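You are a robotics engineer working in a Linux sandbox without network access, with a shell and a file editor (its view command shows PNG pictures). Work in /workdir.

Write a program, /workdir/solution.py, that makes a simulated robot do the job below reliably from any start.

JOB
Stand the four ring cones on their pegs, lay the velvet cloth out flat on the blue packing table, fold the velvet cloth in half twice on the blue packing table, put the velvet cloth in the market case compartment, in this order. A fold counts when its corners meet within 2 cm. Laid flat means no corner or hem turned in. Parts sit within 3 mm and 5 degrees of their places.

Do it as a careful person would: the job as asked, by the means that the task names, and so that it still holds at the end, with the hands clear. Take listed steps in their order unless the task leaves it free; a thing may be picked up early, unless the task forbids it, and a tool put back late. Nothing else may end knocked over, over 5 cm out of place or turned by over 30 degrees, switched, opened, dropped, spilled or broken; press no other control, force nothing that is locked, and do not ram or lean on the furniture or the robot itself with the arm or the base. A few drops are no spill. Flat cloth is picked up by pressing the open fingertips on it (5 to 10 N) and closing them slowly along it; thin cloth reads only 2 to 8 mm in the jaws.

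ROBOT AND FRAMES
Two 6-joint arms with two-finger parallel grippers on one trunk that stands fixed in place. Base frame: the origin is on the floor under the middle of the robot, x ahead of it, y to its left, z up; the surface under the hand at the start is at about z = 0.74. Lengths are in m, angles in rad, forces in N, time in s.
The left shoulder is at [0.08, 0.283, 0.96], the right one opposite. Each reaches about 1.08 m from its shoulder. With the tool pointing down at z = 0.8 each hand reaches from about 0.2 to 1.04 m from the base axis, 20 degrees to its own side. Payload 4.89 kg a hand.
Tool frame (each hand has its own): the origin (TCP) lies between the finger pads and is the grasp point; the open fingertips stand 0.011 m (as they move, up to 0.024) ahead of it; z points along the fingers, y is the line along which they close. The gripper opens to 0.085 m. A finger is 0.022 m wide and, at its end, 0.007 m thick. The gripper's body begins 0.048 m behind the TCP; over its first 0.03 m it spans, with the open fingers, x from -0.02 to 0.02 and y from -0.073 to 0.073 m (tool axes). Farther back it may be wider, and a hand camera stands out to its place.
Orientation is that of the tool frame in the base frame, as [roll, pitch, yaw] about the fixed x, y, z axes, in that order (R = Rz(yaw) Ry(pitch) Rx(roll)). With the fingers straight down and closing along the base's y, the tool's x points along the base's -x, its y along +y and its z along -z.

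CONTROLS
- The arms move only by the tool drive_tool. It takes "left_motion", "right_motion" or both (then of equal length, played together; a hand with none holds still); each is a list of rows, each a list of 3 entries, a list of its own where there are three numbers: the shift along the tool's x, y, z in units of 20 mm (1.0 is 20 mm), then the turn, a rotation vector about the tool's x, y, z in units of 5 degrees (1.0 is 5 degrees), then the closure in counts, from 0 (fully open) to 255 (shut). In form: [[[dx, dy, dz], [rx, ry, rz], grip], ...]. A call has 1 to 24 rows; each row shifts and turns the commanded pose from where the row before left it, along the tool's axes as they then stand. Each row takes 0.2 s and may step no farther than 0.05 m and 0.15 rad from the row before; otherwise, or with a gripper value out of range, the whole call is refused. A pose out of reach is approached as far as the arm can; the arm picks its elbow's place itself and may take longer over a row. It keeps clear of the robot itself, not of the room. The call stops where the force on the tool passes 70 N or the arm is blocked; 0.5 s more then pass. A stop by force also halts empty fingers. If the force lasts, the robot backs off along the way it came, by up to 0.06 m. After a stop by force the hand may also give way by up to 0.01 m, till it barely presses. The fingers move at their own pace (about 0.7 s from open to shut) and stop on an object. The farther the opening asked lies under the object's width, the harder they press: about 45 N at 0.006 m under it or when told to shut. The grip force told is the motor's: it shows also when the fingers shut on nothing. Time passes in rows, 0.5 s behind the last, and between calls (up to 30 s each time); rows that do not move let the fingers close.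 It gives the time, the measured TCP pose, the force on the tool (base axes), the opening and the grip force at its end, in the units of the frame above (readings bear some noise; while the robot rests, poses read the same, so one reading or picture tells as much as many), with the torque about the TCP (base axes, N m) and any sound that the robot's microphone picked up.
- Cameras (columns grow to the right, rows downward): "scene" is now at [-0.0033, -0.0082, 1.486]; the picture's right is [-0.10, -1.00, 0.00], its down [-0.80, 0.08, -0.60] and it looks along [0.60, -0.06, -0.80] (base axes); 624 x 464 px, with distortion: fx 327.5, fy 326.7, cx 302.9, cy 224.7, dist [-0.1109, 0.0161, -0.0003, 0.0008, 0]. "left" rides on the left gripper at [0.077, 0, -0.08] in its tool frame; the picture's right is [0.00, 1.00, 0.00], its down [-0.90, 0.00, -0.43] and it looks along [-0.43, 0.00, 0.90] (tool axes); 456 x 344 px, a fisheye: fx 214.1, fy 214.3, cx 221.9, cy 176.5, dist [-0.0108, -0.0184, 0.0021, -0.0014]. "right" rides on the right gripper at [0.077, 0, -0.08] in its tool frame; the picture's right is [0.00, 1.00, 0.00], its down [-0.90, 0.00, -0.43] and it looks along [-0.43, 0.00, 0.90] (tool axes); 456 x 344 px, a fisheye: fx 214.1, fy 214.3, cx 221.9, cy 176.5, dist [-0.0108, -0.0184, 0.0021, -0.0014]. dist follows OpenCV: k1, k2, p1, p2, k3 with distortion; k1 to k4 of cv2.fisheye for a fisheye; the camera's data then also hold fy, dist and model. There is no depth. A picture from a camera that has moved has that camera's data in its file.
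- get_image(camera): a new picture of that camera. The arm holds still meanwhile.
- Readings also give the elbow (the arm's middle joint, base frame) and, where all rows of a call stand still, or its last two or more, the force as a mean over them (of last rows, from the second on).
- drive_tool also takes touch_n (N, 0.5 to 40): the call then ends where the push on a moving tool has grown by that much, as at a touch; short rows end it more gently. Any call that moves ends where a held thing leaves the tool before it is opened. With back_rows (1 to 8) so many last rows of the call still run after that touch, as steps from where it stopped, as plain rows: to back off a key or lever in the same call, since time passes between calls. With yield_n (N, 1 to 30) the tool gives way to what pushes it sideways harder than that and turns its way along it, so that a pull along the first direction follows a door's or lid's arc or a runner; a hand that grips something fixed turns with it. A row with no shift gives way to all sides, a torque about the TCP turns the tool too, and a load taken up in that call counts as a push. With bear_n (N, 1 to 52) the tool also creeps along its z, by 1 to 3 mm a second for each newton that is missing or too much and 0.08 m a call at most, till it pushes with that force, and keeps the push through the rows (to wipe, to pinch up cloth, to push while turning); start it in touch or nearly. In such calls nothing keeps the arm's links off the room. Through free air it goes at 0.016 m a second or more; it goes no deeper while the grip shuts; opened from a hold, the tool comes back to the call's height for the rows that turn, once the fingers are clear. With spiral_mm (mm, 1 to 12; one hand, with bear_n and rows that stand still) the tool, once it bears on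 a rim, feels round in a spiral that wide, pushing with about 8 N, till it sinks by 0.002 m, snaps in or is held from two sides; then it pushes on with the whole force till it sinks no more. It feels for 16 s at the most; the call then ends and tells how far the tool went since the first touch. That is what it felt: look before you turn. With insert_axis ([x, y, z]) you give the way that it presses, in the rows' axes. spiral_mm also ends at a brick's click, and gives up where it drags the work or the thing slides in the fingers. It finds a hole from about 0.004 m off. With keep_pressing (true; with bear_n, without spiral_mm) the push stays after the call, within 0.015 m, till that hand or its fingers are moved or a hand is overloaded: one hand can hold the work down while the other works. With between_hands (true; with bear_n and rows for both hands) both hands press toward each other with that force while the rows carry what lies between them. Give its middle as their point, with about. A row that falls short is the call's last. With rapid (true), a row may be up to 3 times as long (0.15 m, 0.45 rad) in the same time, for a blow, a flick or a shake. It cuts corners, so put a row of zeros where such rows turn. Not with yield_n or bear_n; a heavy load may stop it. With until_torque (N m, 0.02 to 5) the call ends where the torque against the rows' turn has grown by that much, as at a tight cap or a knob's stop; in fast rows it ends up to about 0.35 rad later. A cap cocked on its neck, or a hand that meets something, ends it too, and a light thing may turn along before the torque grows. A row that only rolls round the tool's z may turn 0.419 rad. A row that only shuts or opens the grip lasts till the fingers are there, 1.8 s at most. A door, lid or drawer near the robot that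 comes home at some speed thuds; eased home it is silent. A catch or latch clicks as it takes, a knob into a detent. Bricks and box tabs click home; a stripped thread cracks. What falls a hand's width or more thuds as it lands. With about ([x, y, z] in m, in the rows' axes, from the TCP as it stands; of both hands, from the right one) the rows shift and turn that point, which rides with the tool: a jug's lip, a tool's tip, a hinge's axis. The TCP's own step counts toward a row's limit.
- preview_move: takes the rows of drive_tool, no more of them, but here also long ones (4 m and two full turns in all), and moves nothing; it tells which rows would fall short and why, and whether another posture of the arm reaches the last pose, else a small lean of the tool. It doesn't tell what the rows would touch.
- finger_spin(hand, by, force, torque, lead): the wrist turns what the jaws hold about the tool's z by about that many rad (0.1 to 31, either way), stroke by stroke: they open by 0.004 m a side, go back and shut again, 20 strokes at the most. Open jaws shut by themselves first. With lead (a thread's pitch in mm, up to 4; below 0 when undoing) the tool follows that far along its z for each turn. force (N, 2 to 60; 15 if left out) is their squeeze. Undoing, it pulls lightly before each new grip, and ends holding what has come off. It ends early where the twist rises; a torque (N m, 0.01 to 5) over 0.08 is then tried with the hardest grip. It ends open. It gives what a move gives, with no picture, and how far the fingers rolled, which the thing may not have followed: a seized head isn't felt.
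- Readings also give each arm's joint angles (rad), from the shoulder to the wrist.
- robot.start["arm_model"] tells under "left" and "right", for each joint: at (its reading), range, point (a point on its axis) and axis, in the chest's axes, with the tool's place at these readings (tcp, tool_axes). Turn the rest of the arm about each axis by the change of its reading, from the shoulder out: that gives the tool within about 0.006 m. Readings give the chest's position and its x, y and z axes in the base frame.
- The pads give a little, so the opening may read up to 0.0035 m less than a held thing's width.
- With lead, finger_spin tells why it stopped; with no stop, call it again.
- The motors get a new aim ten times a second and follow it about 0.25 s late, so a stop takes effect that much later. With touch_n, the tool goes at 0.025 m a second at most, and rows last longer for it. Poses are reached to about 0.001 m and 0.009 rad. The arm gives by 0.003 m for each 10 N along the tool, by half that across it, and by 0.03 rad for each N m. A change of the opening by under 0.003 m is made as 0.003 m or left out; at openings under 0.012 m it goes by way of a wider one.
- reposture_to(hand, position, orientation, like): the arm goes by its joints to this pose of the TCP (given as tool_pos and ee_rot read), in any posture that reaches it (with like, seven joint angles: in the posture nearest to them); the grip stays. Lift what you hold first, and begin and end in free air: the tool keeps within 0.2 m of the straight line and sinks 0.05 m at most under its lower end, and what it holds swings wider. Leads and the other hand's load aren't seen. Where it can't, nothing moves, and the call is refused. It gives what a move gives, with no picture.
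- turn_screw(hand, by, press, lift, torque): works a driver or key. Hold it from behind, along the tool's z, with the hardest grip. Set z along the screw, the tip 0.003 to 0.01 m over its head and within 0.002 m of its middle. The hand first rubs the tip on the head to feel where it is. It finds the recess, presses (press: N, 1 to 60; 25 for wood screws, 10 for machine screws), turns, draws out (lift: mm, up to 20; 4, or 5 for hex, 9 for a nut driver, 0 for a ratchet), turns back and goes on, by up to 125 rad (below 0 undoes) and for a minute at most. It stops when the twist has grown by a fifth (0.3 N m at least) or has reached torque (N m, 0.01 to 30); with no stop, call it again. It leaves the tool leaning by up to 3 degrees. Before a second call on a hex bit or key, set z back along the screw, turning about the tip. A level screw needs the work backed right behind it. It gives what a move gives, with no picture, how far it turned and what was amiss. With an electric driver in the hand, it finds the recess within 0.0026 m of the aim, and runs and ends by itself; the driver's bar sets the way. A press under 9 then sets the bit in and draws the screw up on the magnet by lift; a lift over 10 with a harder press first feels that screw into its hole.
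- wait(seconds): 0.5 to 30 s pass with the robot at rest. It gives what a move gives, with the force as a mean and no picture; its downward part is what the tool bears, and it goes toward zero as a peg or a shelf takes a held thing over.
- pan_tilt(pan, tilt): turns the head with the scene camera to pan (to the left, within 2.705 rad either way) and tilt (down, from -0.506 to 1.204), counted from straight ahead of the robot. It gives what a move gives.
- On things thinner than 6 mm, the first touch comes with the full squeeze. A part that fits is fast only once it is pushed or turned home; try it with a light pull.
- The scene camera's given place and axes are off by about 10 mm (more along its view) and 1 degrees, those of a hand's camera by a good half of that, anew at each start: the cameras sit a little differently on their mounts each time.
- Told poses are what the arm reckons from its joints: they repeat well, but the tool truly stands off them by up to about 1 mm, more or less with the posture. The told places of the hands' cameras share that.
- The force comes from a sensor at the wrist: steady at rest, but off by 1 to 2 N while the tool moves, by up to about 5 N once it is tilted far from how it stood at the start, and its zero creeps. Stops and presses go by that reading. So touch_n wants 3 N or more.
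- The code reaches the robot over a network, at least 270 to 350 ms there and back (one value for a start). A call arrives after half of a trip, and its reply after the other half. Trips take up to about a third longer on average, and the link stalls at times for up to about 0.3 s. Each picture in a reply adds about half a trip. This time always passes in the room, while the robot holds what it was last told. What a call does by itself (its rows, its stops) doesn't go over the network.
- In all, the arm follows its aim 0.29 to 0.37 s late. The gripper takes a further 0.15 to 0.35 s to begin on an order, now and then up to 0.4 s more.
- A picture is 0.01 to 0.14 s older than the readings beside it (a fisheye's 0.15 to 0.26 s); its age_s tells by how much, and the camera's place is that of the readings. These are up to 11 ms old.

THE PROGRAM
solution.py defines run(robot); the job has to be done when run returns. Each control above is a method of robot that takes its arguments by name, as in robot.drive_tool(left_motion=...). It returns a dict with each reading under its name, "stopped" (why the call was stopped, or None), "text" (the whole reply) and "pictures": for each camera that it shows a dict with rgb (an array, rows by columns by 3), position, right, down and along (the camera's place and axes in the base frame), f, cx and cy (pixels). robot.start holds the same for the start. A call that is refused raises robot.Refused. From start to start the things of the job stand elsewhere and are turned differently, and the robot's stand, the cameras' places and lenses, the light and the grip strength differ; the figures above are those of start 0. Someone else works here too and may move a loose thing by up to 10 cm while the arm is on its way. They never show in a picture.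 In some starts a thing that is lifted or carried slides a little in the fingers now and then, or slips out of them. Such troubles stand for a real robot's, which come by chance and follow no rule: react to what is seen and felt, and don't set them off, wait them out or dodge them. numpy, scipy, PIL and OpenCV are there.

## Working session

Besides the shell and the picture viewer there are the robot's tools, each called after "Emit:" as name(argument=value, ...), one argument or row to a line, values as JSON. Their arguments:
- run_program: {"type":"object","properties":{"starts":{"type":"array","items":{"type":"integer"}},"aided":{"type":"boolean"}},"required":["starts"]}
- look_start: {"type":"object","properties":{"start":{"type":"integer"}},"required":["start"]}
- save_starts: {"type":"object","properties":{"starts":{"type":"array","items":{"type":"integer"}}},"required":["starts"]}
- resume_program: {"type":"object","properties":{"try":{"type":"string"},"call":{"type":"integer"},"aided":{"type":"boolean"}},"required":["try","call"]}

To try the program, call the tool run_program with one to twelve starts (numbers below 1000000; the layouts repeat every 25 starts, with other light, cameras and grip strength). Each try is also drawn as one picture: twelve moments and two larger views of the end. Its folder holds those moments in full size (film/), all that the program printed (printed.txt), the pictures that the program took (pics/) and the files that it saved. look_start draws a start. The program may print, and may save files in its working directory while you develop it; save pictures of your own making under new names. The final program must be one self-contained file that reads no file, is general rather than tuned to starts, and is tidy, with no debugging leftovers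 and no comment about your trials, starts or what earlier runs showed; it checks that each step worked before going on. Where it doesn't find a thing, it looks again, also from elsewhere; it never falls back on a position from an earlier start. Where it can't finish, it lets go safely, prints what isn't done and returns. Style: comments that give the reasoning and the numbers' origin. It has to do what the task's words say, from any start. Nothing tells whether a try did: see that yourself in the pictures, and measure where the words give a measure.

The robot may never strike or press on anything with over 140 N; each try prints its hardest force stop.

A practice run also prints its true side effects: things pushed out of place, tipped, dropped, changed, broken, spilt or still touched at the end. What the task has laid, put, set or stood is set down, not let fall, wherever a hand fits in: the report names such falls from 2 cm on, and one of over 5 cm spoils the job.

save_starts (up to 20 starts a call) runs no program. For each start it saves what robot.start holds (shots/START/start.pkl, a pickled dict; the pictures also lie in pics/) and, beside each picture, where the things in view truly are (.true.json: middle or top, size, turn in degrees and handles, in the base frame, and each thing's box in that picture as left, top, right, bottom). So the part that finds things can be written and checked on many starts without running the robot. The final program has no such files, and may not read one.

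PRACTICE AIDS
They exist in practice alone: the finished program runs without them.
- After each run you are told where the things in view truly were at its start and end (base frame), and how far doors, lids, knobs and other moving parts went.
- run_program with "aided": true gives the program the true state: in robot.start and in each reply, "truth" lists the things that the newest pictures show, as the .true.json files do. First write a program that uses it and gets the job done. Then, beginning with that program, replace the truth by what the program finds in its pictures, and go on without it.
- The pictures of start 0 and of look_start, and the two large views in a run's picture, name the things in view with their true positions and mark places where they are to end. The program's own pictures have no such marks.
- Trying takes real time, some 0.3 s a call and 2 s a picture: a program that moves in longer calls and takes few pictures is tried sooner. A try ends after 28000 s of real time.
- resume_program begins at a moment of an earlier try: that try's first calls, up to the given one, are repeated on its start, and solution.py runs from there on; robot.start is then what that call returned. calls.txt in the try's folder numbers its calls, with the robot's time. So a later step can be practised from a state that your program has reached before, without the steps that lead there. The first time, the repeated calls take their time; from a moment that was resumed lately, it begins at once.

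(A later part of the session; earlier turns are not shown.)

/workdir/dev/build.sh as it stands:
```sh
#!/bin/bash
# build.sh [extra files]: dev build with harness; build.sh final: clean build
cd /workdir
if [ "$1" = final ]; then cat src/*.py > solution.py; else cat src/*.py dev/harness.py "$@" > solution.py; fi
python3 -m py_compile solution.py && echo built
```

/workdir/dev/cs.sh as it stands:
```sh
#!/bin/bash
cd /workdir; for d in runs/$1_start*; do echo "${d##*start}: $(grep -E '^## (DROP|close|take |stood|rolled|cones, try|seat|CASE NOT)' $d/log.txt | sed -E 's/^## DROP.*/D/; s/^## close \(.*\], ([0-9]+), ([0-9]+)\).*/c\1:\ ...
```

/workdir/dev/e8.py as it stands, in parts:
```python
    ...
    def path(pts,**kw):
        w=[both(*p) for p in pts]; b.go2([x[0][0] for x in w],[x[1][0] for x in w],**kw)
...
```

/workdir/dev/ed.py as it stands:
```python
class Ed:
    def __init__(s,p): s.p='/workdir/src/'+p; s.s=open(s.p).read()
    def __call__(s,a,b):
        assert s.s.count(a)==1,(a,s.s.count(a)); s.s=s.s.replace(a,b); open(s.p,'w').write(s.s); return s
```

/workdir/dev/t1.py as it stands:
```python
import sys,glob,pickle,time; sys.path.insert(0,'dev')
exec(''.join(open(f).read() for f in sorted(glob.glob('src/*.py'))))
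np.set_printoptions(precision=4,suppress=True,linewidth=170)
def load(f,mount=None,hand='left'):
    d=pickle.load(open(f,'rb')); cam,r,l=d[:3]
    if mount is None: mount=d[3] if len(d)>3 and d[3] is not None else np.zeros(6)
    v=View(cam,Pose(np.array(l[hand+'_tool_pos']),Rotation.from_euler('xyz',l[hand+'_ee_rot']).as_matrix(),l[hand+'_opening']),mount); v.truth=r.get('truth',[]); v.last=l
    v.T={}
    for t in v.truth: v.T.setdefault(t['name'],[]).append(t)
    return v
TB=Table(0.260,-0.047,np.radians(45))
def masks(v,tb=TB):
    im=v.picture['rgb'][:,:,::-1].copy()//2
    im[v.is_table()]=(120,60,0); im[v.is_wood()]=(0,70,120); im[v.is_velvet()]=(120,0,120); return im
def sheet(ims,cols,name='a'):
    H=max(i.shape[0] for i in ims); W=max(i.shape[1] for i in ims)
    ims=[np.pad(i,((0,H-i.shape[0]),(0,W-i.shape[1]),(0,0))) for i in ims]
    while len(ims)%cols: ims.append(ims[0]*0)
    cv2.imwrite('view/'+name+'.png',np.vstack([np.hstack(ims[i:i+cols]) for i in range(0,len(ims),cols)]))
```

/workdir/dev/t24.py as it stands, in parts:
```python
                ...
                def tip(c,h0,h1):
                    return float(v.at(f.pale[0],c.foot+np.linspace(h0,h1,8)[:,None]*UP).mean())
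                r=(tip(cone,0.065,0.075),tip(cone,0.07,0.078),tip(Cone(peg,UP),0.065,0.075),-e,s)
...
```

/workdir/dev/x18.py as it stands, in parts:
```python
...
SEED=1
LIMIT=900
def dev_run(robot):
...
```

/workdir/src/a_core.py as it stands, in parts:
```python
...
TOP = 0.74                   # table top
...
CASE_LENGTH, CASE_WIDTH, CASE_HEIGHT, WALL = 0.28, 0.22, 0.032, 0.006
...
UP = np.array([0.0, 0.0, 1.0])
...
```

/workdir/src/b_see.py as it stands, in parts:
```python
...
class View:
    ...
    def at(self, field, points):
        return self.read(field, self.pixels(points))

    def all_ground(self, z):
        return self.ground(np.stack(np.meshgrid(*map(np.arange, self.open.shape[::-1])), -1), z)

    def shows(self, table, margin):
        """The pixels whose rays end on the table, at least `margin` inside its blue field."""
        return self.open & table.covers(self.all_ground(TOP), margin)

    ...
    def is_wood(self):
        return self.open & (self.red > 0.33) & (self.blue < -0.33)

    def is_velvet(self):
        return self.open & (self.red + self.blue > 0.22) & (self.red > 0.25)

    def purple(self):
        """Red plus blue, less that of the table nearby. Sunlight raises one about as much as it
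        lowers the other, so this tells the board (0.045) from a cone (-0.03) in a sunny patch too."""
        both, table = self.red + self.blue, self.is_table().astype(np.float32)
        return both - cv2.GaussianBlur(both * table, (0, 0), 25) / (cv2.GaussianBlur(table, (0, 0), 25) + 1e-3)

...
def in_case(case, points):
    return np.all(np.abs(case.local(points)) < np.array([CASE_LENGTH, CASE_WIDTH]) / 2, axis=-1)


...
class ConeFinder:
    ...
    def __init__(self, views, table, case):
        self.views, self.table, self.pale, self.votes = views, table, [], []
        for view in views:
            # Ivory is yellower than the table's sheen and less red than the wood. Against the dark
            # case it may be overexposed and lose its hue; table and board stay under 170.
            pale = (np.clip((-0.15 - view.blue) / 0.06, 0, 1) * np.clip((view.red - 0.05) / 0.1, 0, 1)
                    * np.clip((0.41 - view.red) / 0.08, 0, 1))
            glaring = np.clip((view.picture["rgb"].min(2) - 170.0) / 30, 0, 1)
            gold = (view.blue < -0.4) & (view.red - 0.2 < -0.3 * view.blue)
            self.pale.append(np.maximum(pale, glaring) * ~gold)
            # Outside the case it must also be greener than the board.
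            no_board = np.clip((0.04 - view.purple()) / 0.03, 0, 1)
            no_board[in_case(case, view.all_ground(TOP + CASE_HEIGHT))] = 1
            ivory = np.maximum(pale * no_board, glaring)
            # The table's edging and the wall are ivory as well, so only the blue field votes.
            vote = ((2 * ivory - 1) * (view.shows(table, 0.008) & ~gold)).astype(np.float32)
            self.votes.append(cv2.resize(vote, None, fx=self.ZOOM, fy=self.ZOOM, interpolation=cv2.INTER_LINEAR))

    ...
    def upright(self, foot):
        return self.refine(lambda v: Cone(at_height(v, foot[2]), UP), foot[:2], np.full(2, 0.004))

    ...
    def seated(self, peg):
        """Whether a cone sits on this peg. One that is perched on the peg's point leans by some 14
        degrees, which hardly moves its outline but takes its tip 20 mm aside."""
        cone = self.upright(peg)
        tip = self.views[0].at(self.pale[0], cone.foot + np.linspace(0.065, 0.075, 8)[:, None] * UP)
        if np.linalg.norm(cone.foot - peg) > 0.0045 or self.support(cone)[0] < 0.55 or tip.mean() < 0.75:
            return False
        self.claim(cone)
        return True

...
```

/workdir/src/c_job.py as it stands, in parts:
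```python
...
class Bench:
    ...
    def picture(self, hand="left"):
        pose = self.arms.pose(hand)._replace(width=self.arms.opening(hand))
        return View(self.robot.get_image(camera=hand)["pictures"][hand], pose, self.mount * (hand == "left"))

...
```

View /workdir/view/a.png

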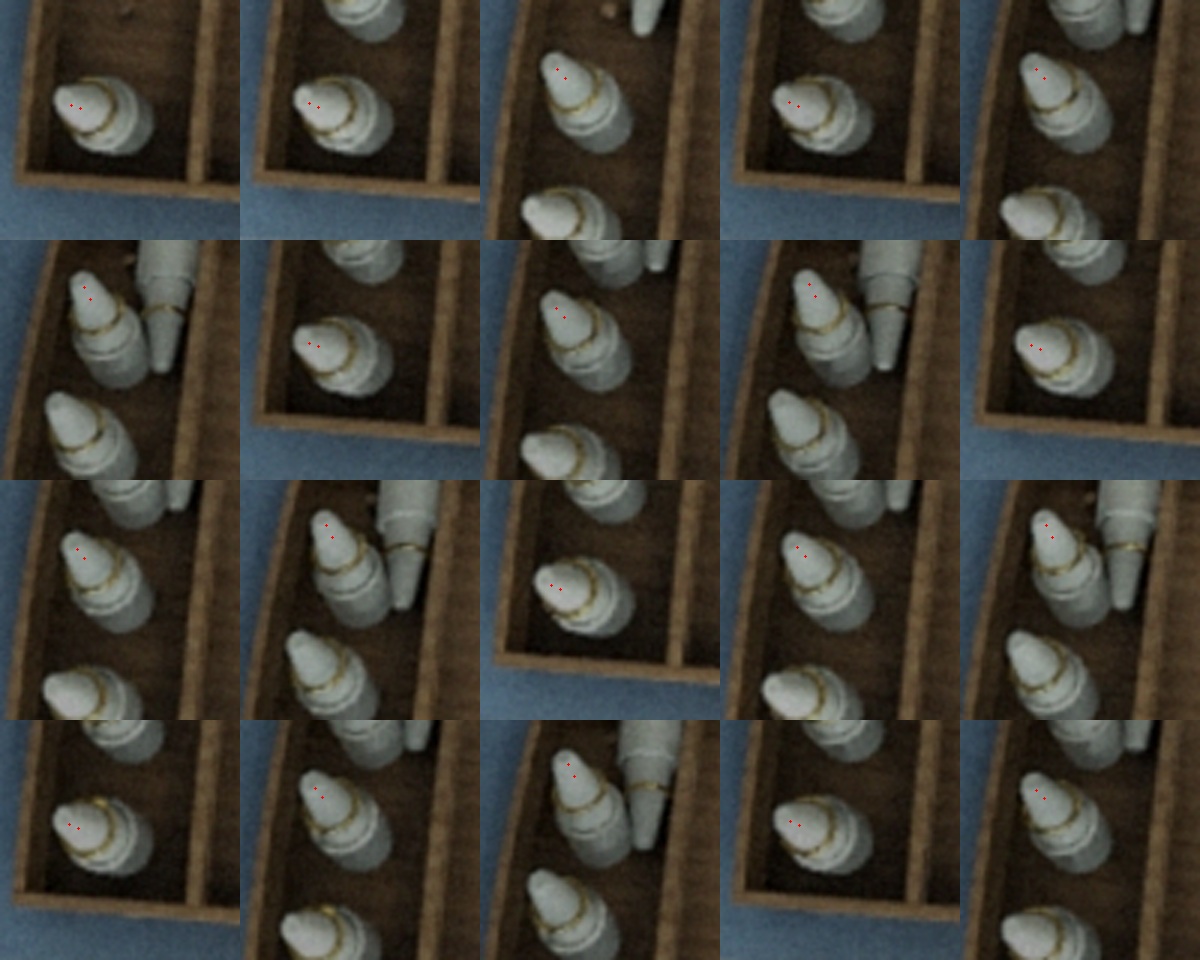

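```bash
cd /workdir; python3 - <<'E'
import sys; sys.path.insert(0,'dev')
from ed import Ed
e=Ed('b_see.py')
a=e.s.index("        self.views, self.table, self.pale"); b=e.s.index("            self.votes.append(")
e(e.s[a:b],'''        self.views, self.table, self.votes = views, table, []
        for view in views:
            # Ivory is redder than the table and less red than the wood. Outside the case it must also
            # be yellower than the table's sheen and greener than the board.
            ivory = np.clip((-0.15 - view.blue) / 0.06, 0, 1) * np.clip((0.04 - view.purple()) / 0.03, 0, 1)
            ivory[in_case(case, view.all_ground(TOP + CASE_HEIGHT))] = 1
            ivory *= np.clip((view.red - 0.05) / 0.1, 0, 1) * np.clip((0.41 - view.red) / 0.08, 0, 1)
            # Against the dark case it may be overexposed and lose its hue; table and board stay under 170.
            ivory = np.maximum(ivory, np.clip((view.picture["rgb"].min(2) - 170.0) / 30, 0, 1))
            # The table's edging and the wall are ivory as well, so only the blue field votes.
            vote = ((2 * ivory - 1) * (view.shows(table, 0.008) & ~view.is_gold())).astype(np.float32)
''')
e('''    def is_velvet(self):''','''    def is_gold(self):
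        return self.open & (self.blue < -0.4) & (self.red - 0.2 < -0.3 * self.blue)

    def is_velvet(self):''')
e('''        cone = self.upright(peg)
        tip = self.views[0].at(self.pale[0], cone.foot + np.linspace(0.065, 0.075, 8)[:, None] * UP)
''','''        view, cone = self.views[0], self.upright(peg)
        pale = (view.red > 0.08) & ~view.is_wood() & ~view.is_gold()
        tip = view.at(pale, cone.foot + np.linspace(0.065, 0.075, 8)[:, None] * UP)
''')
E
sed -i 's/v.at(f.pale\[0\],/v.at((v.red>0.08)\&~v.is_wood()\&~v.is_gold(),/' dev/t24.py; sed -i 's/ns<12/ns<7/' dev/t24.py
(python3 dev/t24.py 0 > /tmp/a0 & python3 dev/t24.py 1 > /tmp/a1; wait); cat /tmp/a0 /tmp/a1 | cut -c1-250 | grep -E "\(|0\.[0-8][0-9]? *\] |\[ 0"; wc -l /tmp/a0 /tmp/a1
(python3 dev/t18.py 0 > /tmp/a0 & python3 dev/t18.py 1 > /tmp/a1; wait); cat /tmp/a0 /tmp/a1 | cut -c1-200
```

```text
055_start29 [ 1.    1.    1.   -1.36  0.89] 
065_start1057 [ 1.    1.    1.   -0.9   0.77] 
066_start1005 [ 1.    1.    1.   -1.36  0.88] 
067_start1021 [ 1.    1.    1.   -1.66  0.92] [(20, 14, [0.0, 0.0, 0.0, -2.3, 0.59]), (25, 14, [0.0, 0.0, 0.0, -2.07, 0.61]), (30, 14, [0.0, 0.0, 0.0, -2.37, 0.62]), (34, 14, [0.0, 0.0, 0.0, -1.59, 0.63])]
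060_start70 [ 1.    1.    1.   -1.38  0.89] 
065_start1068 [ 1.    1.    1.   -1.14  0.89] 
065_start1070 [ 1.    1.    1.   -1.41  0.89] 
065_start70 [ 1.    1.    1.   -3.43  0.73] 
067_start1018 [ 1.    1.    1.   -2.23  0.97] [(15, 14, [0.0, 0.0, 0.77, -3.3, 0.93]), (20, 14, [0.0, 0.03, 0.37, -2.22, 0.91]), (25, 13, [0.35, 0.04, 0.08, -3.32, 0.92])]
  31 /tmp/a0
  31 /tmp/a1
  62 total
045_start0 seat 2.2 0.94  loose 2.8  board [(2, 1), (2, 1), (2, 0)]
045_start10 seat 2.4 0.90  loose 3.4  board [(3, 0), (2, 1), (3, 1)]
045_start2 seat 2.2 0.96  loose 4.8 [(17, 37, 39, 90), (21, 40, 39, 91), (25, 8, 102, 90), (29, 38, 39, 90), (33, 26, 90, 91)] board []
045_start4 seat 2.0 0.90  loose 3.3  board [(3, 1)]
045_start6 seat 2.5 0.96  loose 3.1  board [(3, 0)]
045_start8 seat 1.8 0.94  loose 3.2  board [(3, 0)]
053_start12 seat 2.1 0.92  loose 2.0  board [(2, 1)]
053_start14 seat 1.8 0.93  loose 3.3  board [(2, -1), (3, 0), (2, 1)]
053_start16 seat 1.8 0.94  loose 2.5  board [(1, 0)]
053_start18 seat 1.3 0.90  loose 1.6  board [(2, 1)]
053_start20 seat 1.3 0.93  loose 1.8  board [(1, 0)]
053_start22 seat 1.9 0.93  loose 1.2  board [(1, 0)]
055_start27 seat 1.2 0.92  loose 2.5  board [(1, 0), (0, 0), (1, 1)]
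055_start29 seat 1.4 0.89  loose 4.0  board [(7, 1)]
055_start34 seat 2.0 0.96  loose 3.5 [(6, 17, 33, 0)] board [(1, 1)]
055_start38 seat 1.5 0.90  loose 1.3  board [(1, 0), (2, 0), (1, 0), (1, 0), (1, 0)]
055_start42 seat 0.9 0.93  loose 1.8  board [(1, -1), (1, 0), (1, 0)]
055_start48 seat 1.6 0.96  loose 3.1  board [(1, 0), (1, 0), (1, 0)]
060_start51 seat 2.0 0.96  loose 2.5  board [(1, 0)]
060_start57 seat 1.7 0.93  loose 2.2  board [(1, 0)]
060_start61 seat 2.2 0.92  loose 1.2  board [(1, 0)]
060_start64 seat 2.0 0.93  loose 4.6  board [(2, 0), (2, 0), (2, 0)]
060_start68 seat 2.0 0.93  loose 3.1  board [(2, 0)]
060_start71 seat 2.6 0.94  loose 4.2  board [(2, 0)]
045_start1 seat 2.6 0.90  loose 2.8  board [(3, 0)]
045_start11 seat 2.1 0.93  loose 2.1  board [(2, 0)]
045_start3 seat 2.2 0.91  loose 2.3  board [(2, 0)]
045_start5 seat 1.6 0.95  loose 3.3  board [(2, -1)]
045_start7 seat 2.0 0.95  loose 1.4  board [(1, 0)]
045_start9 seat 1.6 0.94  loose 2.2  board [(2, 0)]
053_start13 seat 2.5 0.93  loose 3.6  board [(3, 1), (2, 1), (2, 0)]
053_start15 seat 1.5 0.94  loose 4.7  board [(3, 1), (4, 1), (2, 1)]
053_start17 seat 2.3 0.96  loose 3.5  board [(1, 0), (2, 0), (1, 1)]
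053_start19 seat 1.7 0.91  loose 4.3 [(14, 'n', 1, 2), (14, 28, 102, 0)] board [(2, 1), (2, 1), (2, 1), (1, 1), (1, 1), (3, 1), (1, 1)]
053_start21 seat 2.0 0.95  loose 3.1  board [(1, 0)]
053_start23 seat 1.3 0.83  loose 4.8 [(22, 28, 59, 90), (27, 23, 55, 90), (32, 17, 95, 90), (36, 18, 106, 90)] board []
055_start28 seat 2.0 0.94  loose 2.3  board [(1, 1)]
055_start31 seat 1.7 0.94  loose 3.4  board [(2, 1)]
055_start35 seat 2.4 0.95  loose 2.3  board [(1, 1), (1, 1), (1, 1)]
055_start41 seat 2.3 0.93  loose 2.1  board [(1, 0)]
055_start44 seat 1.5 0.92  loose 3.8 [(6, 24, 112, 0), (6, 5, 0, 0), (10, 23, 125, 0), (14, 'n', 1, 2), (14, 20, 114, 0)] board [(2, 1), (3, 0), (2, 1)]
055_start49 seat 2.1 0.93  loose 2.4  board [(1, 0), (1, 0), (2, 1)]
060_start55 seat 1.7 0.93  loose 2.4  board [(2, 0)]
060_start58 seat 2.1 0.94  loose 2.6  board [(1, 1)]
060_start62 seat 1.4 0.92  loose 3.3  board [(1, 1)]
060_start65 seat 2.1 0.96  loose 3.2  board [(2, 0), (1, 1), (2, 1)]
060_start70 seat 1.4 0.89  loose 4.2 [(6, 6, 133, 0), (10, 2, 132, 0), (15, 9, 133, 0), (20, 4, 133, 0), (25, 3, 133, 0)] board []
060_start72 seat 1.5 0.93  loose 4.2 [(9, 'n', 3, 4), (13, 'n', 2, 3), (17, 'n', 1, 2)] board [(1, 0)]
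```

```bash
cd /workdir; sed -i 's/state\[.n.\]=rnd.choice(\[2,2,2,3,3,4\])/state["n"]=rnd.choice([2,2,2,3,3,4] if layout(robot) in (15,18,21,9) else [2,3,3,3,3,3])/; s/^LIMIT=900/LIMIT=800/; s/robot.last\[.t.\]<560/robot.last["t"]<420/' dev/x18.py; dev/build.sh dev/x18.py; python3 -m pyflakes solution.py 2>/dev/null | head
```

```text
built
```

Emit:
run_program(
  starts=[1015,1018,1021,1009,1025,1027,1028,1030,1031,1033,1035,1038],
  aided=true,
)

```text
start 1015: the program ran to its end; ended at 624 s after 297 calls; force stops 0; side effects: none; picture: runs/070_start1015/film.png
truly, at the start (base frame, m): market case middle [0.617, 0.128, 0.756], turned -138.0 degrees; ring cone middle [0.822, 0.076, 0.786], turned 161.0 degrees; ring cone middle [0.801, 0.016, 0.786], turned 161.0 degrees; ring cone middle [0.78, -0.045, 0.786], turned 161.0 degrees; ring cone middle [0.759, -0.105, 0.786], turned 161.0 degrees; velvet cloth middle [0.949, 0.301, 0.755], its own corners [[0.97, 0.364, 0.741], [0.883, 0.323, 0.741], [0.879, 0.163, 0.741], [1.029, 0.34, 0.741]], 35% lying open; blue packing table top [0.902, 0.23, 0.74], turned 135.0 degrees; market case compartment top [0.588, 0.102, 0.746], turned -138.0 degrees; grey cone board middle [0.791, -0.015, 0.743], turned -109.0 degrees
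truly, at the end (base frame, m): market case middle [0.617, 0.13, 0.756], turned -138.0 degrees; ring cone middle [0.672, 0.215, 0.786], turned 57.0 degrees; ring cone middle [0.637, 0.254, 0.786], turned 171.0 degrees; ring cone middle [0.707, 0.176, 0.786], turned 130.0 degrees; ring cone middle [0.742, 0.138, 0.786], turned 161.0 degrees; velvet cloth middle [0.949, 0.301, 0.755], its own corners [[0.97, 0.364, 0.741], [0.883, 0.323, 0.741], [0.879, 0.163, 0.741], [1.029, 0.34, 0.741]], 35% lying open; blue packing table top [0.902, 0.23, 0.74], turned 135.0 degrees; market case compartment top [0.588, 0.103, 0.746], turned -138.0 degrees; grey cone board middle [0.791, -0.015, 0.743], turned -109.0 degrees
done

start 1018: the program ran to its end; ended at 396 s after 208 calls; force stops 0; side effects: none; picture: runs/070_start1018/film.png
truly, at the start (base frame, m): market case middle [0.634, 0.156, 0.756], turned -136.0 degrees; ring cone middle [0.892, 0.071, 0.786], turned 136.0 degrees; ring cone middle [0.848, 0.024, 0.786], turned 136.0 degrees; ring cone middle [0.804, -0.022, 0.786], turned 136.0 degrees; ring cone middle [0.76, -0.068, 0.786], turned 136.0 degrees; velvet cloth middle [0.949, 0.301, 0.755], its own corners [[0.97, 0.364, 0.741], [0.883, 0.323, 0.741], [0.879, 0.163, 0.741], [1.029, 0.34, 0.741]], 35% lying open; blue packing table top [0.902, 0.23, 0.74], turned 135.0 degrees; market case compartment top [0.606, 0.129, 0.746], turned -136.0 degrees; grey cone board middle [0.826, 0.001, 0.743], turned -134.0 degrees
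truly, at the end (base frame, m): market case middle [0.631, 0.157, 0.756], turned -135.0 degrees; ring cone middle [0.645, 0.281, 0.786], turned 169.0 degrees; ring cone middle [0.682, 0.245, 0.786], turned 136.0 degrees; ring cone middle [0.718, 0.208, 0.786], turned 157.0 degrees; ring cone middle [0.755, 0.171, 0.786], turned 136.0 degrees; velvet cloth middle [0.949, 0.301, 0.755], its own corners [[0.97, 0.364, 0.741], [0.883, 0.323, 0.741], [0.879, 0.163, 0.741], [1.029, 0.34, 0.741]], 35% lying open; blue packing table top [0.902, 0.23, 0.74], turned 135.0 degrees; market case compartment top [0.603, 0.129, 0.746], turned -135.0 degrees; grey cone board middle [0.826, 0.001, 0.743], turned -134.0 degrees
done

start 1021: the program ran to its end; ended at 386 s after 192 calls; force stops 0; side effects: none; picture: runs/070_start1021/film.png
truly, at the start (base frame, m): market case middle [0.664, 0.152, 0.756], turned -135.0 degrees; ring cone middle [0.881, 0.067, 0.786], turned 159.0 degrees; ring cone middle [0.858, 0.007, 0.786], turned 159.0 degrees; ring cone middle [0.835, -0.053, 0.786], turned 159.0 degrees; ring cone middle [0.812, -0.113, 0.786], turned 159.0 degrees; velvet cloth middle [0.949, 0.301, 0.755], its own corners [[0.97, 0.364, 0.741], [0.883, 0.323, 0.741], [0.879, 0.163, 0.741], [1.029, 0.34, 0.741]], 35% lying open; blue packing table top [0.902, 0.23, 0.74], turned 135.0 degrees; market case compartment top [0.636, 0.125, 0.746], turned -135.0 degrees; grey cone board middle [0.846, -0.023, 0.743], turned -111.0 degrees
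truly, at the end (base frame, m): market case middle [0.66, 0.153, 0.756], turned -134.0 degrees; ring cone middle [0.673, 0.278, 0.786], turned 179.0 degrees; ring cone middle [0.71, 0.241, 0.786], turned -157.0 degrees; ring cone middle [0.747, 0.205, 0.786], turned 169.0 degrees; ring cone middle [0.785, 0.169, 0.786], turned -71.0 degrees; velvet cloth middle [0.949, 0.301, 0.755], its own corners [[0.97, 0.364, 0.741], [0.883, 0.323, 0.741], [0.879, 0.163, 0.741], [1.029, 0.34, 0.741]], 35% lying open; blue packing table top [0.902, 0.23, 0.74], turned 135.0 degrees; market case compartment top [0.633, 0.125, 0.746], turned -134.0 degrees
done

start 1009: the program ran to its end; ended at 609 s after 274 calls; force stops 0; side effects: none; picture: runs/070_start1009/film.png
truly, at the start (base frame, m): market case middle [0.61, 0.112, 0.756], turned -140.0 degrees; ring cone middle [0.88, 0.115, 0.786], turned 136.0 degrees; ring cone middle [0.836, 0.069, 0.786], turned 136.0 degrees; ring cone middle [0.791, 0.023, 0.786], turned 136.0 degrees; ring cone middle [0.747, -0.023, 0.786], turned 136.0 degrees; velvet cloth middle [0.949, 0.301, 0.755], its own corners [[0.97, 0.364, 0.741], [0.883, 0.323, 0.741], [0.879, 0.163, 0.741], [1.029, 0.34, 0.741]], 35% lying open; blue packing table top [0.902, 0.23, 0.74], turned 135.0 degrees; market case compartment top [0.58, 0.087, 0.746], turned -140.0 degrees; grey cone board middle [0.814, 0.046, 0.743], turned -134.0 degrees
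truly, at the end (base frame, m): market case middle [0.607, 0.116, 0.756], turned -139.0 degrees; ring cone middle [0.663, 0.2, 0.786], turned -81.0 degrees; ring cone middle [0.629, 0.239, 0.786], turned -89.0 degrees; ring cone middle [0.697, 0.161, 0.786], turned -34.0 degrees; ring cone middle [0.731, 0.122, 0.786], turned 136.0 degrees; velvet cloth middle [0.949, 0.301, 0.755], its own corners [[0.97, 0.364, 0.741], [0.883, 0.323, 0.741], [0.879, 0.163, 0.741], [1.029, 0.34, 0.741]], 35% lying open; blue packing table top [0.902, 0.23, 0.74], turned 135.0 degrees; market case compartment top [0.577, 0.09, 0.746], turned -139.0 degrees; grey cone board middle [0.814, 0.046, 0.743], turned -134.0 degrees
done

start 1025: the program ran to its end; ended at 433 s after 214 calls; force stops 0; side effects: none; picture: runs/070_start1025/film.png
truly, at the start (base frame, m): market case middle [0.651, 0.161, 0.756], turned -134.0 degrees; ring cone middle [0.792, 0.075, 0.786], turned 134.0 degrees; ring cone middle [0.746, 0.03, 0.786], turned 134.0 degrees; ring cone middle [0.7, -0.015, 0.786], turned 134.0 degrees; ring cone middle [0.655, -0.059, 0.786], turned 134.0 degrees; velvet cloth middle [0.949, 0.301, 0.755], its own corners [[0.97, 0.364, 0.741], [0.883, 0.323, 0.741], [0.879, 0.163, 0.741], [1.029, 0.34, 0.741]], 35% lying open; blue packing table top [0.902, 0.23, 0.74], turned 135.0 degrees; market case compartment top [0.624, 0.133, 0.746], turned -134.0 degrees; grey cone board middle [0.723, 0.008, 0.743], turned -136.0 degrees
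truly, at the end (base frame, m): market case middle [0.651, 0.16, 0.756], turned -134.0 degrees; ring cone middle [0.701, 0.249, 0.786], turned 173.0 degrees; ring cone middle [0.664, 0.285, 0.786], turned -86.0 degrees; ring cone middle [0.739, 0.212, 0.786], turned -134.0 degrees; ring cone middle [0.776, 0.177, 0.786], turned 134.0 degrees; velvet cloth middle [0.949, 0.301, 0.755], its own corners [[0.97, 0.364, 0.741], [0.883, 0.323, 0.741], [0.879, 0.163, 0.741], [1.029, 0.34, 0.741]], 35% lying open; blue packing table top [0.902, 0.23, 0.74], turned 135.0 degrees; market case compartment top [0.624, 0.133, 0.746], turned -134.0 degrees; grey cone board middle [0.723, 0.008, 0.743], turned -136.0 degrees
done

start 1027: the program ran to its end; ended at 505 s after 235 calls; force stops 0; side effects: none; picture: runs/070_start1027/film.png
truly, at the start (base frame, m): market case middle [0.619, 0.114, 0.756], turned -133.0 degrees; ring cone middle [0.862, 0.078, 0.786], turned 135.0 degrees; ring cone middle [0.816, 0.033, 0.786], turned 135.0 degrees; ring cone middle [0.771, -0.012, 0.786], turned 135.0 degrees; ring cone middle [0.725, -0.057, 0.786], turned 135.0 degrees; velvet cloth middle [0.949, 0.301, 0.755], its own corners [[0.97, 0.364, 0.741], [0.883, 0.323, 0.741], [0.879, 0.163, 0.741], [1.029, 0.34, 0.741]], 35% lying open; blue packing table top [0.902, 0.23, 0.74], turned 135.0 degrees; market case compartment top [0.593, 0.085, 0.746], turned -133.0 degrees; grey cone board middle [0.794, 0.011, 0.743], turned -135.0 degrees
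truly, at the end (base frame, m): market case middle [0.618, 0.113, 0.756], turned -133.0 degrees; ring cone middle [0.626, 0.238, 0.786], turned -74.0 degrees; ring cone middle [0.665, 0.202, 0.786], turned -135.0 degrees; ring cone middle [0.703, 0.167, 0.786], turned -136.0 degrees; ring cone middle [0.741, 0.132, 0.786], turned 146.0 degrees; velvet cloth middle [0.949, 0.301, 0.755], its own corners [[0.97, 0.364, 0.741], [0.883, 0.323, 0.741], [0.879, 0.163, 0.741], [1.029, 0.34, 0.741]], 35% lying open; blue packing table top [0.902, 0.23, 0.74], turned 135.0 degrees; market case compartment top [0.591, 0.084, 0.746], turned -133.0 degrees; grey cone board middle [0.794, 0.011, 0.743], turned -135.0 degrees
done

start 1028: the program ran to its end; ended at 513 s after 260 calls; force stops 0; side effects: none; picture: runs/070_start1028/film.png
truly, at the start (base frame, m): market case middle [0.611, 0.132, 0.756], turned -137.0 degrees; ring cone middle [0.868, 0.091, 0.786], turned 140.0 degrees; ring cone middle [0.827, 0.042, 0.786], turned 140.0 degrees; ring cone middle [0.786, -0.007, 0.786], turned 140.0 degrees; ring cone middle [0.745, -0.056, 0.786], turned 140.0 degrees; velvet cloth middle [0.949, 0.301, 0.755], its own corners [[0.97, 0.364, 0.741], [0.883, 0.323, 0.741], [0.879, 0.163, 0.741], [1.029, 0.34, 0.741]], 35% lying open; blue packing table top [0.902, 0.23, 0.74], turned 135.0 degrees; market case compartment top [0.583, 0.105, 0.746], turned -137.0 degrees; grey cone board middle [0.807, 0.017, 0.743], turned -130.0 degrees
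truly, at the end (base frame, m): market case middle [0.608, 0.133, 0.756], turned -136.0 degrees; ring cone middle [0.624, 0.257, 0.786], turned -106.0 degrees; ring cone middle [0.66, 0.22, 0.786], turned -117.0 degrees; ring cone middle [0.696, 0.183, 0.786], turned 131.0 degrees; ring cone middle [0.732, 0.145, 0.786], turned 139.0 degrees; velvet cloth middle [0.949, 0.301, 0.755], its own corners [[0.97, 0.364, 0.741], [0.883, 0.323, 0.741], [0.879, 0.163, 0.741], [1.029, 0.34, 0.741]], 35% lying open; blue packing table top [0.902, 0.23, 0.74], turned 135.0 degrees; market case compartment top [0.579, 0.106, 0.746], turned -136.0 degrees; grey cone board middle [0.807, 0.017, 0.743], turned -130.0 degrees
done

start 1030: the program ran to its end; ended at 627 s after 300 calls; force stops 0; side effects: none; picture: runs/070_start1030/film.png
truly, at the start (base frame, m): market case middle [0.671, 0.18, 0.756], turned -135.0 degrees; ring cone middle [0.9, 0.088, 0.786], turned 141.0 degrees; ring cone middle [0.859, 0.038, 0.786], turned 141.0 degrees; ring cone middle [0.819, -0.012, 0.786], turned 141.0 degrees; ring cone middle [0.778, -0.061, 0.786], turned 141.0 degrees; velvet cloth middle [0.949, 0.301, 0.755], its own corners [[0.97, 0.364, 0.741], [0.883, 0.323, 0.741], [0.879, 0.163, 0.741], [1.029, 0.34, 0.741]], 35% lying open; blue packing table top [0.902, 0.23, 0.74], turned 135.0 degrees; market case compartment top [0.643, 0.152, 0.746], turned -135.0 degrees; grey cone board middle [0.839, 0.013, 0.743], turned -129.0 degrees
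truly, at the end (base frame, m): market case middle [0.667, 0.182, 0.756], turned -134.0 degrees; ring cone middle [0.717, 0.27, 0.786], turned 140.0 degrees; ring cone middle [0.68, 0.306, 0.786], turned 172.0 degrees; ring cone middle [0.754, 0.234, 0.786], turned 39.0 degrees; ring cone middle [0.791, 0.197, 0.786], turned 140.0 degrees; velvet cloth middle [0.949, 0.301, 0.755], its own corners [[0.97, 0.364, 0.741], [0.883, 0.323, 0.741], [0.879, 0.163, 0.741], [1.029, 0.34, 0.741]], 35% lying open; blue packing table top [0.902, 0.23, 0.74], turned 135.0 degrees; market case compartment top [0.64, 0.154, 0.746], turned -134.0 degrees; grey cone board middle [0.839, 0.013, 0.743], turned -129.0 degrees
done

start 1031: the program ran to its end; ended at 417 s after 211 calls; force stops 0; side effects: none; picture: runs/070_start1031/film.png
truly, at the start (base frame, m): market case middle [0.632, 0.122, 0.756], turned -138.0 degrees; ring cone middle [0.857, 0.073, 0.786], turned 143.0 degrees; ring cone middle [0.819, 0.022, 0.786], turned 143.0 degrees; ring cone middle [0.781, -0.029, 0.786], turned 143.0 degrees; ring cone middle [0.743, -0.081, 0.786], turned 143.0 degrees; velvet cloth middle [0.949, 0.301, 0.755], its own corners [[0.97, 0.364, 0.741], [0.883, 0.323, 0.741], [0.879, 0.163, 0.741], [1.029, 0.34, 0.741]], 35% lying open; blue packing table top [0.902, 0.23, 0.74], turned 135.0 degrees; market case compartment top [0.603, 0.096, 0.746], turned -138.0 degrees; grey cone board middle [0.8, -0.004, 0.743], turned -127.0 degrees
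truly, at the end (base frame, m): market case middle [0.632, 0.124, 0.756], turned -138.0 degrees; ring cone middle [0.653, 0.248, 0.786], turned 173.0 degrees; ring cone middle [0.688, 0.209, 0.786], turned 178.0 degrees; ring cone middle [0.723, 0.171, 0.786], turned -179.0 degrees; ring cone middle [0.758, 0.132, 0.786], turned 159.0 degrees; velvet cloth middle [0.949, 0.301, 0.755], its own corners [[0.97, 0.364, 0.741], [0.883, 0.323, 0.741], [0.879, 0.163, 0.741], [1.029, 0.34, 0.741]], 35% lying open; blue packing table top [0.902, 0.23, 0.74], turned 135.0 degrees; market case compartment top [0.604, 0.098, 0.746], turned -138.0 degrees; grey cone board middle [0.8, -0.004, 0.743], turned -127.0 degrees
done

start 1033: the program ran to its end; ended at 636 s after 299 calls; force stops 0; side effects: none; picture: runs/070_start1033/film.png
truly, at the start (base frame, m): market case middle [0.643, 0.166, 0.756], turned -137.0 degrees; ring cone middle [0.87, 0.102, 0.786], turned 153.0 degrees; ring cone middle [0.84, 0.045, 0.786], turned 153.0 degrees; ring cone middle [0.811, -0.012, 0.786], turned 153.0 degrees; ring cone middle [0.782, -0.069, 0.786], turned 153.0 degrees; velvet cloth middle [0.949, 0.301, 0.755], its own corners [[0.97, 0.364, 0.741], [0.883, 0.323, 0.741], [0.879, 0.163, 0.741], [1.029, 0.34, 0.741]], 35% lying open; blue packing table top [0.902, 0.23, 0.74], turned 135.0 degrees; market case compartment top [0.614, 0.14, 0.746], turned -137.0 degrees; grey cone board middle [0.826, 0.017, 0.743], turned -117.0 degrees
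truly, at the end (base frame, m): market case middle [0.64, 0.167, 0.756], turned -137.0 degrees; ring cone middle [0.693, 0.253, 0.786], turned 21.0 degrees; ring cone middle [0.657, 0.291, 0.786], turned -146.0 degrees; ring cone middle [0.729, 0.216, 0.786], turned 133.0 degrees; ring cone middle [0.764, 0.178, 0.786], turned 153.0 degrees; velvet cloth middle [0.949, 0.301, 0.755], its own corners [[0.97, 0.364, 0.741], [0.883, 0.323, 0.741], [0.879, 0.163, 0.741], [1.029, 0.34, 0.741]], 35% lying open; blue packing table top [0.902, 0.23, 0.74], turned 135.0 degrees; market case compartment top [0.611, 0.14, 0.746], turned -137.0 degrees; grey cone board middle [0.826, 0.017, 0.743], turned -117.0 degrees
done

start 1035: the program ran to its end; ended at 375 s after 151 calls; force stops 0; side effects: none; picture: runs/070_start1035/film.png
truly, at the start (base frame, m): market case middle [0.62, 0.135, 0.756], turned -137.0 degrees; ring cone middle [0.881, 0.029, 0.786], turned 121.0 degrees; ring cone middle [0.826, -0.004, 0.786], turned 121.0 degrees; ring cone middle [0.771, -0.036, 0.786], turned 121.0 degrees; ring cone middle [0.716, -0.069, 0.786], turned 121.0 degrees; velvet cloth middle [0.949, 0.301, 0.755], its own corners [[0.97, 0.364, 0.741], [0.883, 0.323, 0.741], [0.879, 0.163, 0.741], [1.029, 0.34, 0.741]], 35% lying open; blue packing table top [0.902, 0.23, 0.74], turned 135.0 degrees; market case compartment top [0.592, 0.109, 0.746], turned -137.0 degrees; grey cone board middle [0.799, -0.02, 0.743], turned -149.0 degrees
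truly, at the end (base frame, m): market case middle [0.623, 0.141, 0.756], turned -137.0 degrees; ring cone middle [0.641, 0.265, 0.786], turned -76.0 degrees; ring cone middle [0.677, 0.227, 0.786], turned -150.0 degrees; ring cone middle [0.713, 0.189, 0.786], turned -150.0 degrees; ring cone middle [0.748, 0.151, 0.786], turned 121.0 degrees; velvet cloth middle [0.949, 0.301, 0.755], its own corners [[0.97, 0.364, 0.741], [0.883, 0.323, 0.741], [0.879, 0.163, 0.741], [1.029, 0.34, 0.741]], 35% lying open; blue packing table top [0.902, 0.23, 0.74], turned 135.0 degrees; market case compartment top [0.595, 0.115, 0.746], turned -137.0 degrees; grey cone board middle [0.799, -0.02, 0.743], turned -149.0 degrees
done

start 1038: the program ran to its end; ended at 634 s after 289 calls; force stops 0; side effects: none; picture: runs/070_start1038/film.png
truly, at the start (base frame, m): market case middle [0.635, 0.139, 0.756], turned -129.0 degrees; ring cone middle [0.876, 0.061, 0.786], turned 123.0 degrees; ring cone middle [0.822, 0.026, 0.786], turned 123.0 degrees; ring cone middle [0.768, -0.009, 0.786], turned 123.0 degrees; ring cone middle [0.715, -0.044, 0.786], turned 123.0 degrees; velvet cloth middle [0.949, 0.301, 0.755], its own corners [[0.97, 0.364, 0.741], [0.883, 0.323, 0.741], [0.879, 0.163, 0.741], [1.029, 0.34, 0.741]], 35% lying open; blue packing table top [0.902, 0.23, 0.74], turned 135.0 degrees; market case compartment top [0.61, 0.109, 0.746], turned -129.0 degrees; grey cone board middle [0.795, 0.008, 0.743], turned -147.0 degrees
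truly, at the end (base frame, m): market case middle [0.633, 0.136, 0.756], turned -129.0 degrees; ring cone middle [0.634, 0.261, 0.786], turned 84.0 degrees; ring cone middle [0.674, 0.227, 0.786], turned 133.0 degrees; ring cone middle [0.715, 0.195, 0.786], turned 133.0 degrees; ring cone middle [0.755, 0.162, 0.786], turned 133.0 degrees; velvet cloth middle [0.949, 0.301, 0.755], its own corners [[0.97, 0.364, 0.741], [0.883, 0.323, 0.741], [0.879, 0.163, 0.741], [1.029, 0.34, 0.741]], 35% lying open; blue packing table top [0.902, 0.23, 0.74], turned 135.0 degrees; market case compartment top [0.608, 0.105, 0.746], turned -129.0 degrees; grey cone board middle [0.795, 0.008, 0.743], turned -147.0 degrees
done
```

```bash
cd /workdir; dev/cs.sh 070; dev/build.sh final; cp solution.py dev/final_071.py; cat src/z_run.py; awk 'length>125' solution.py | wc -l
```

```text
1009: t D !sl c78:77 t UP t D !sl t D !sl c0:0 t S c64:63 t UP t S t D !sl c85:75 t UP c90:91 t UP t S t S 
1015: t D !sl c57:55 t UP t D !sl t S c56:54 t UP t D !sl c88:76 t UP c90:90 t UP c0:0 t D !sl c75:76 t UP c0:0 t S t S t S 
1018: t D !sl c33:31 t UP t S t S t D !sl t D !sl c0:0 t D !sl c0:0 t S t S 
1021: t S t D !sl t D !sl c0:0 t D !sl c0:0 t S t D !sl t S t S 
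1025: t D !sl t S c57:52 t !sl t D !sl t D !sl c0:0 t D !sl c0:0 t S t S t S 
1027: t D !sl c0:0 t D !sl t D !sl c78:77 t !sl c66:64 t UP t D !sl c0:0 t S t S t S t S 
1028: t D !sl c90:90 t UP t D !sl c0:0 t D !sl c40:39 t UP c0:0 t S t D !sl c65:63 t UP c0:0 t S t S t S 
1030: t D !sl t S c65:63 t UP t D !sl t S t D !sl c77:75 t UP c90:90 t UP c0:0 t D !sl c74:75 t UP c90:90 t UP c0:0 t S t S 
1031: t S t D !sl t D !sl c0:0 t S t D !sl t S t D !sl c43:41 t UP t S 
1033: t D !sl t D !sl c90:90 t UP c90:90 t UP c90:90 t UP t D !sl c0:0 t S c75:73 t UP t D !sl c76:76 t UP c0:0 t S t S t S 
1035: t D !sl c42:40 t UP t S t S t S t S 
1038: t D !sl c42:41 t UP t D !sl c41:39 t UP c0:0 t D !sl c41:40 t UP c0:0 t D !sl c56:54 t UP t S t S t S t S 
built


def run(robot):
    bench, cloth = Bench(robot), None
    try:
        bench.set_up()
        ConeWork(bench).run()
        cloth = ClothWork(bench)
        cloth.run()
        ConeWork(bench).run()       # the cones have ridden along with the case: check them once more
        print("The cones are on their pegs, and the cloth lies folded twice in the compartment.")
    except (Unfinished, Mishap) as trouble:
        steps = ["cones on their pegs", "cloth laid flat", "cloth folded twice", "cloth in the compartment"]
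        done = 0 if cloth is None else 1 + min(cloth.folds, 2)
        print(f"Stopped, because {trouble}. Not done or not confirmed:", "; ".join(steps[done:]))
    bench.free_hands()
2
```

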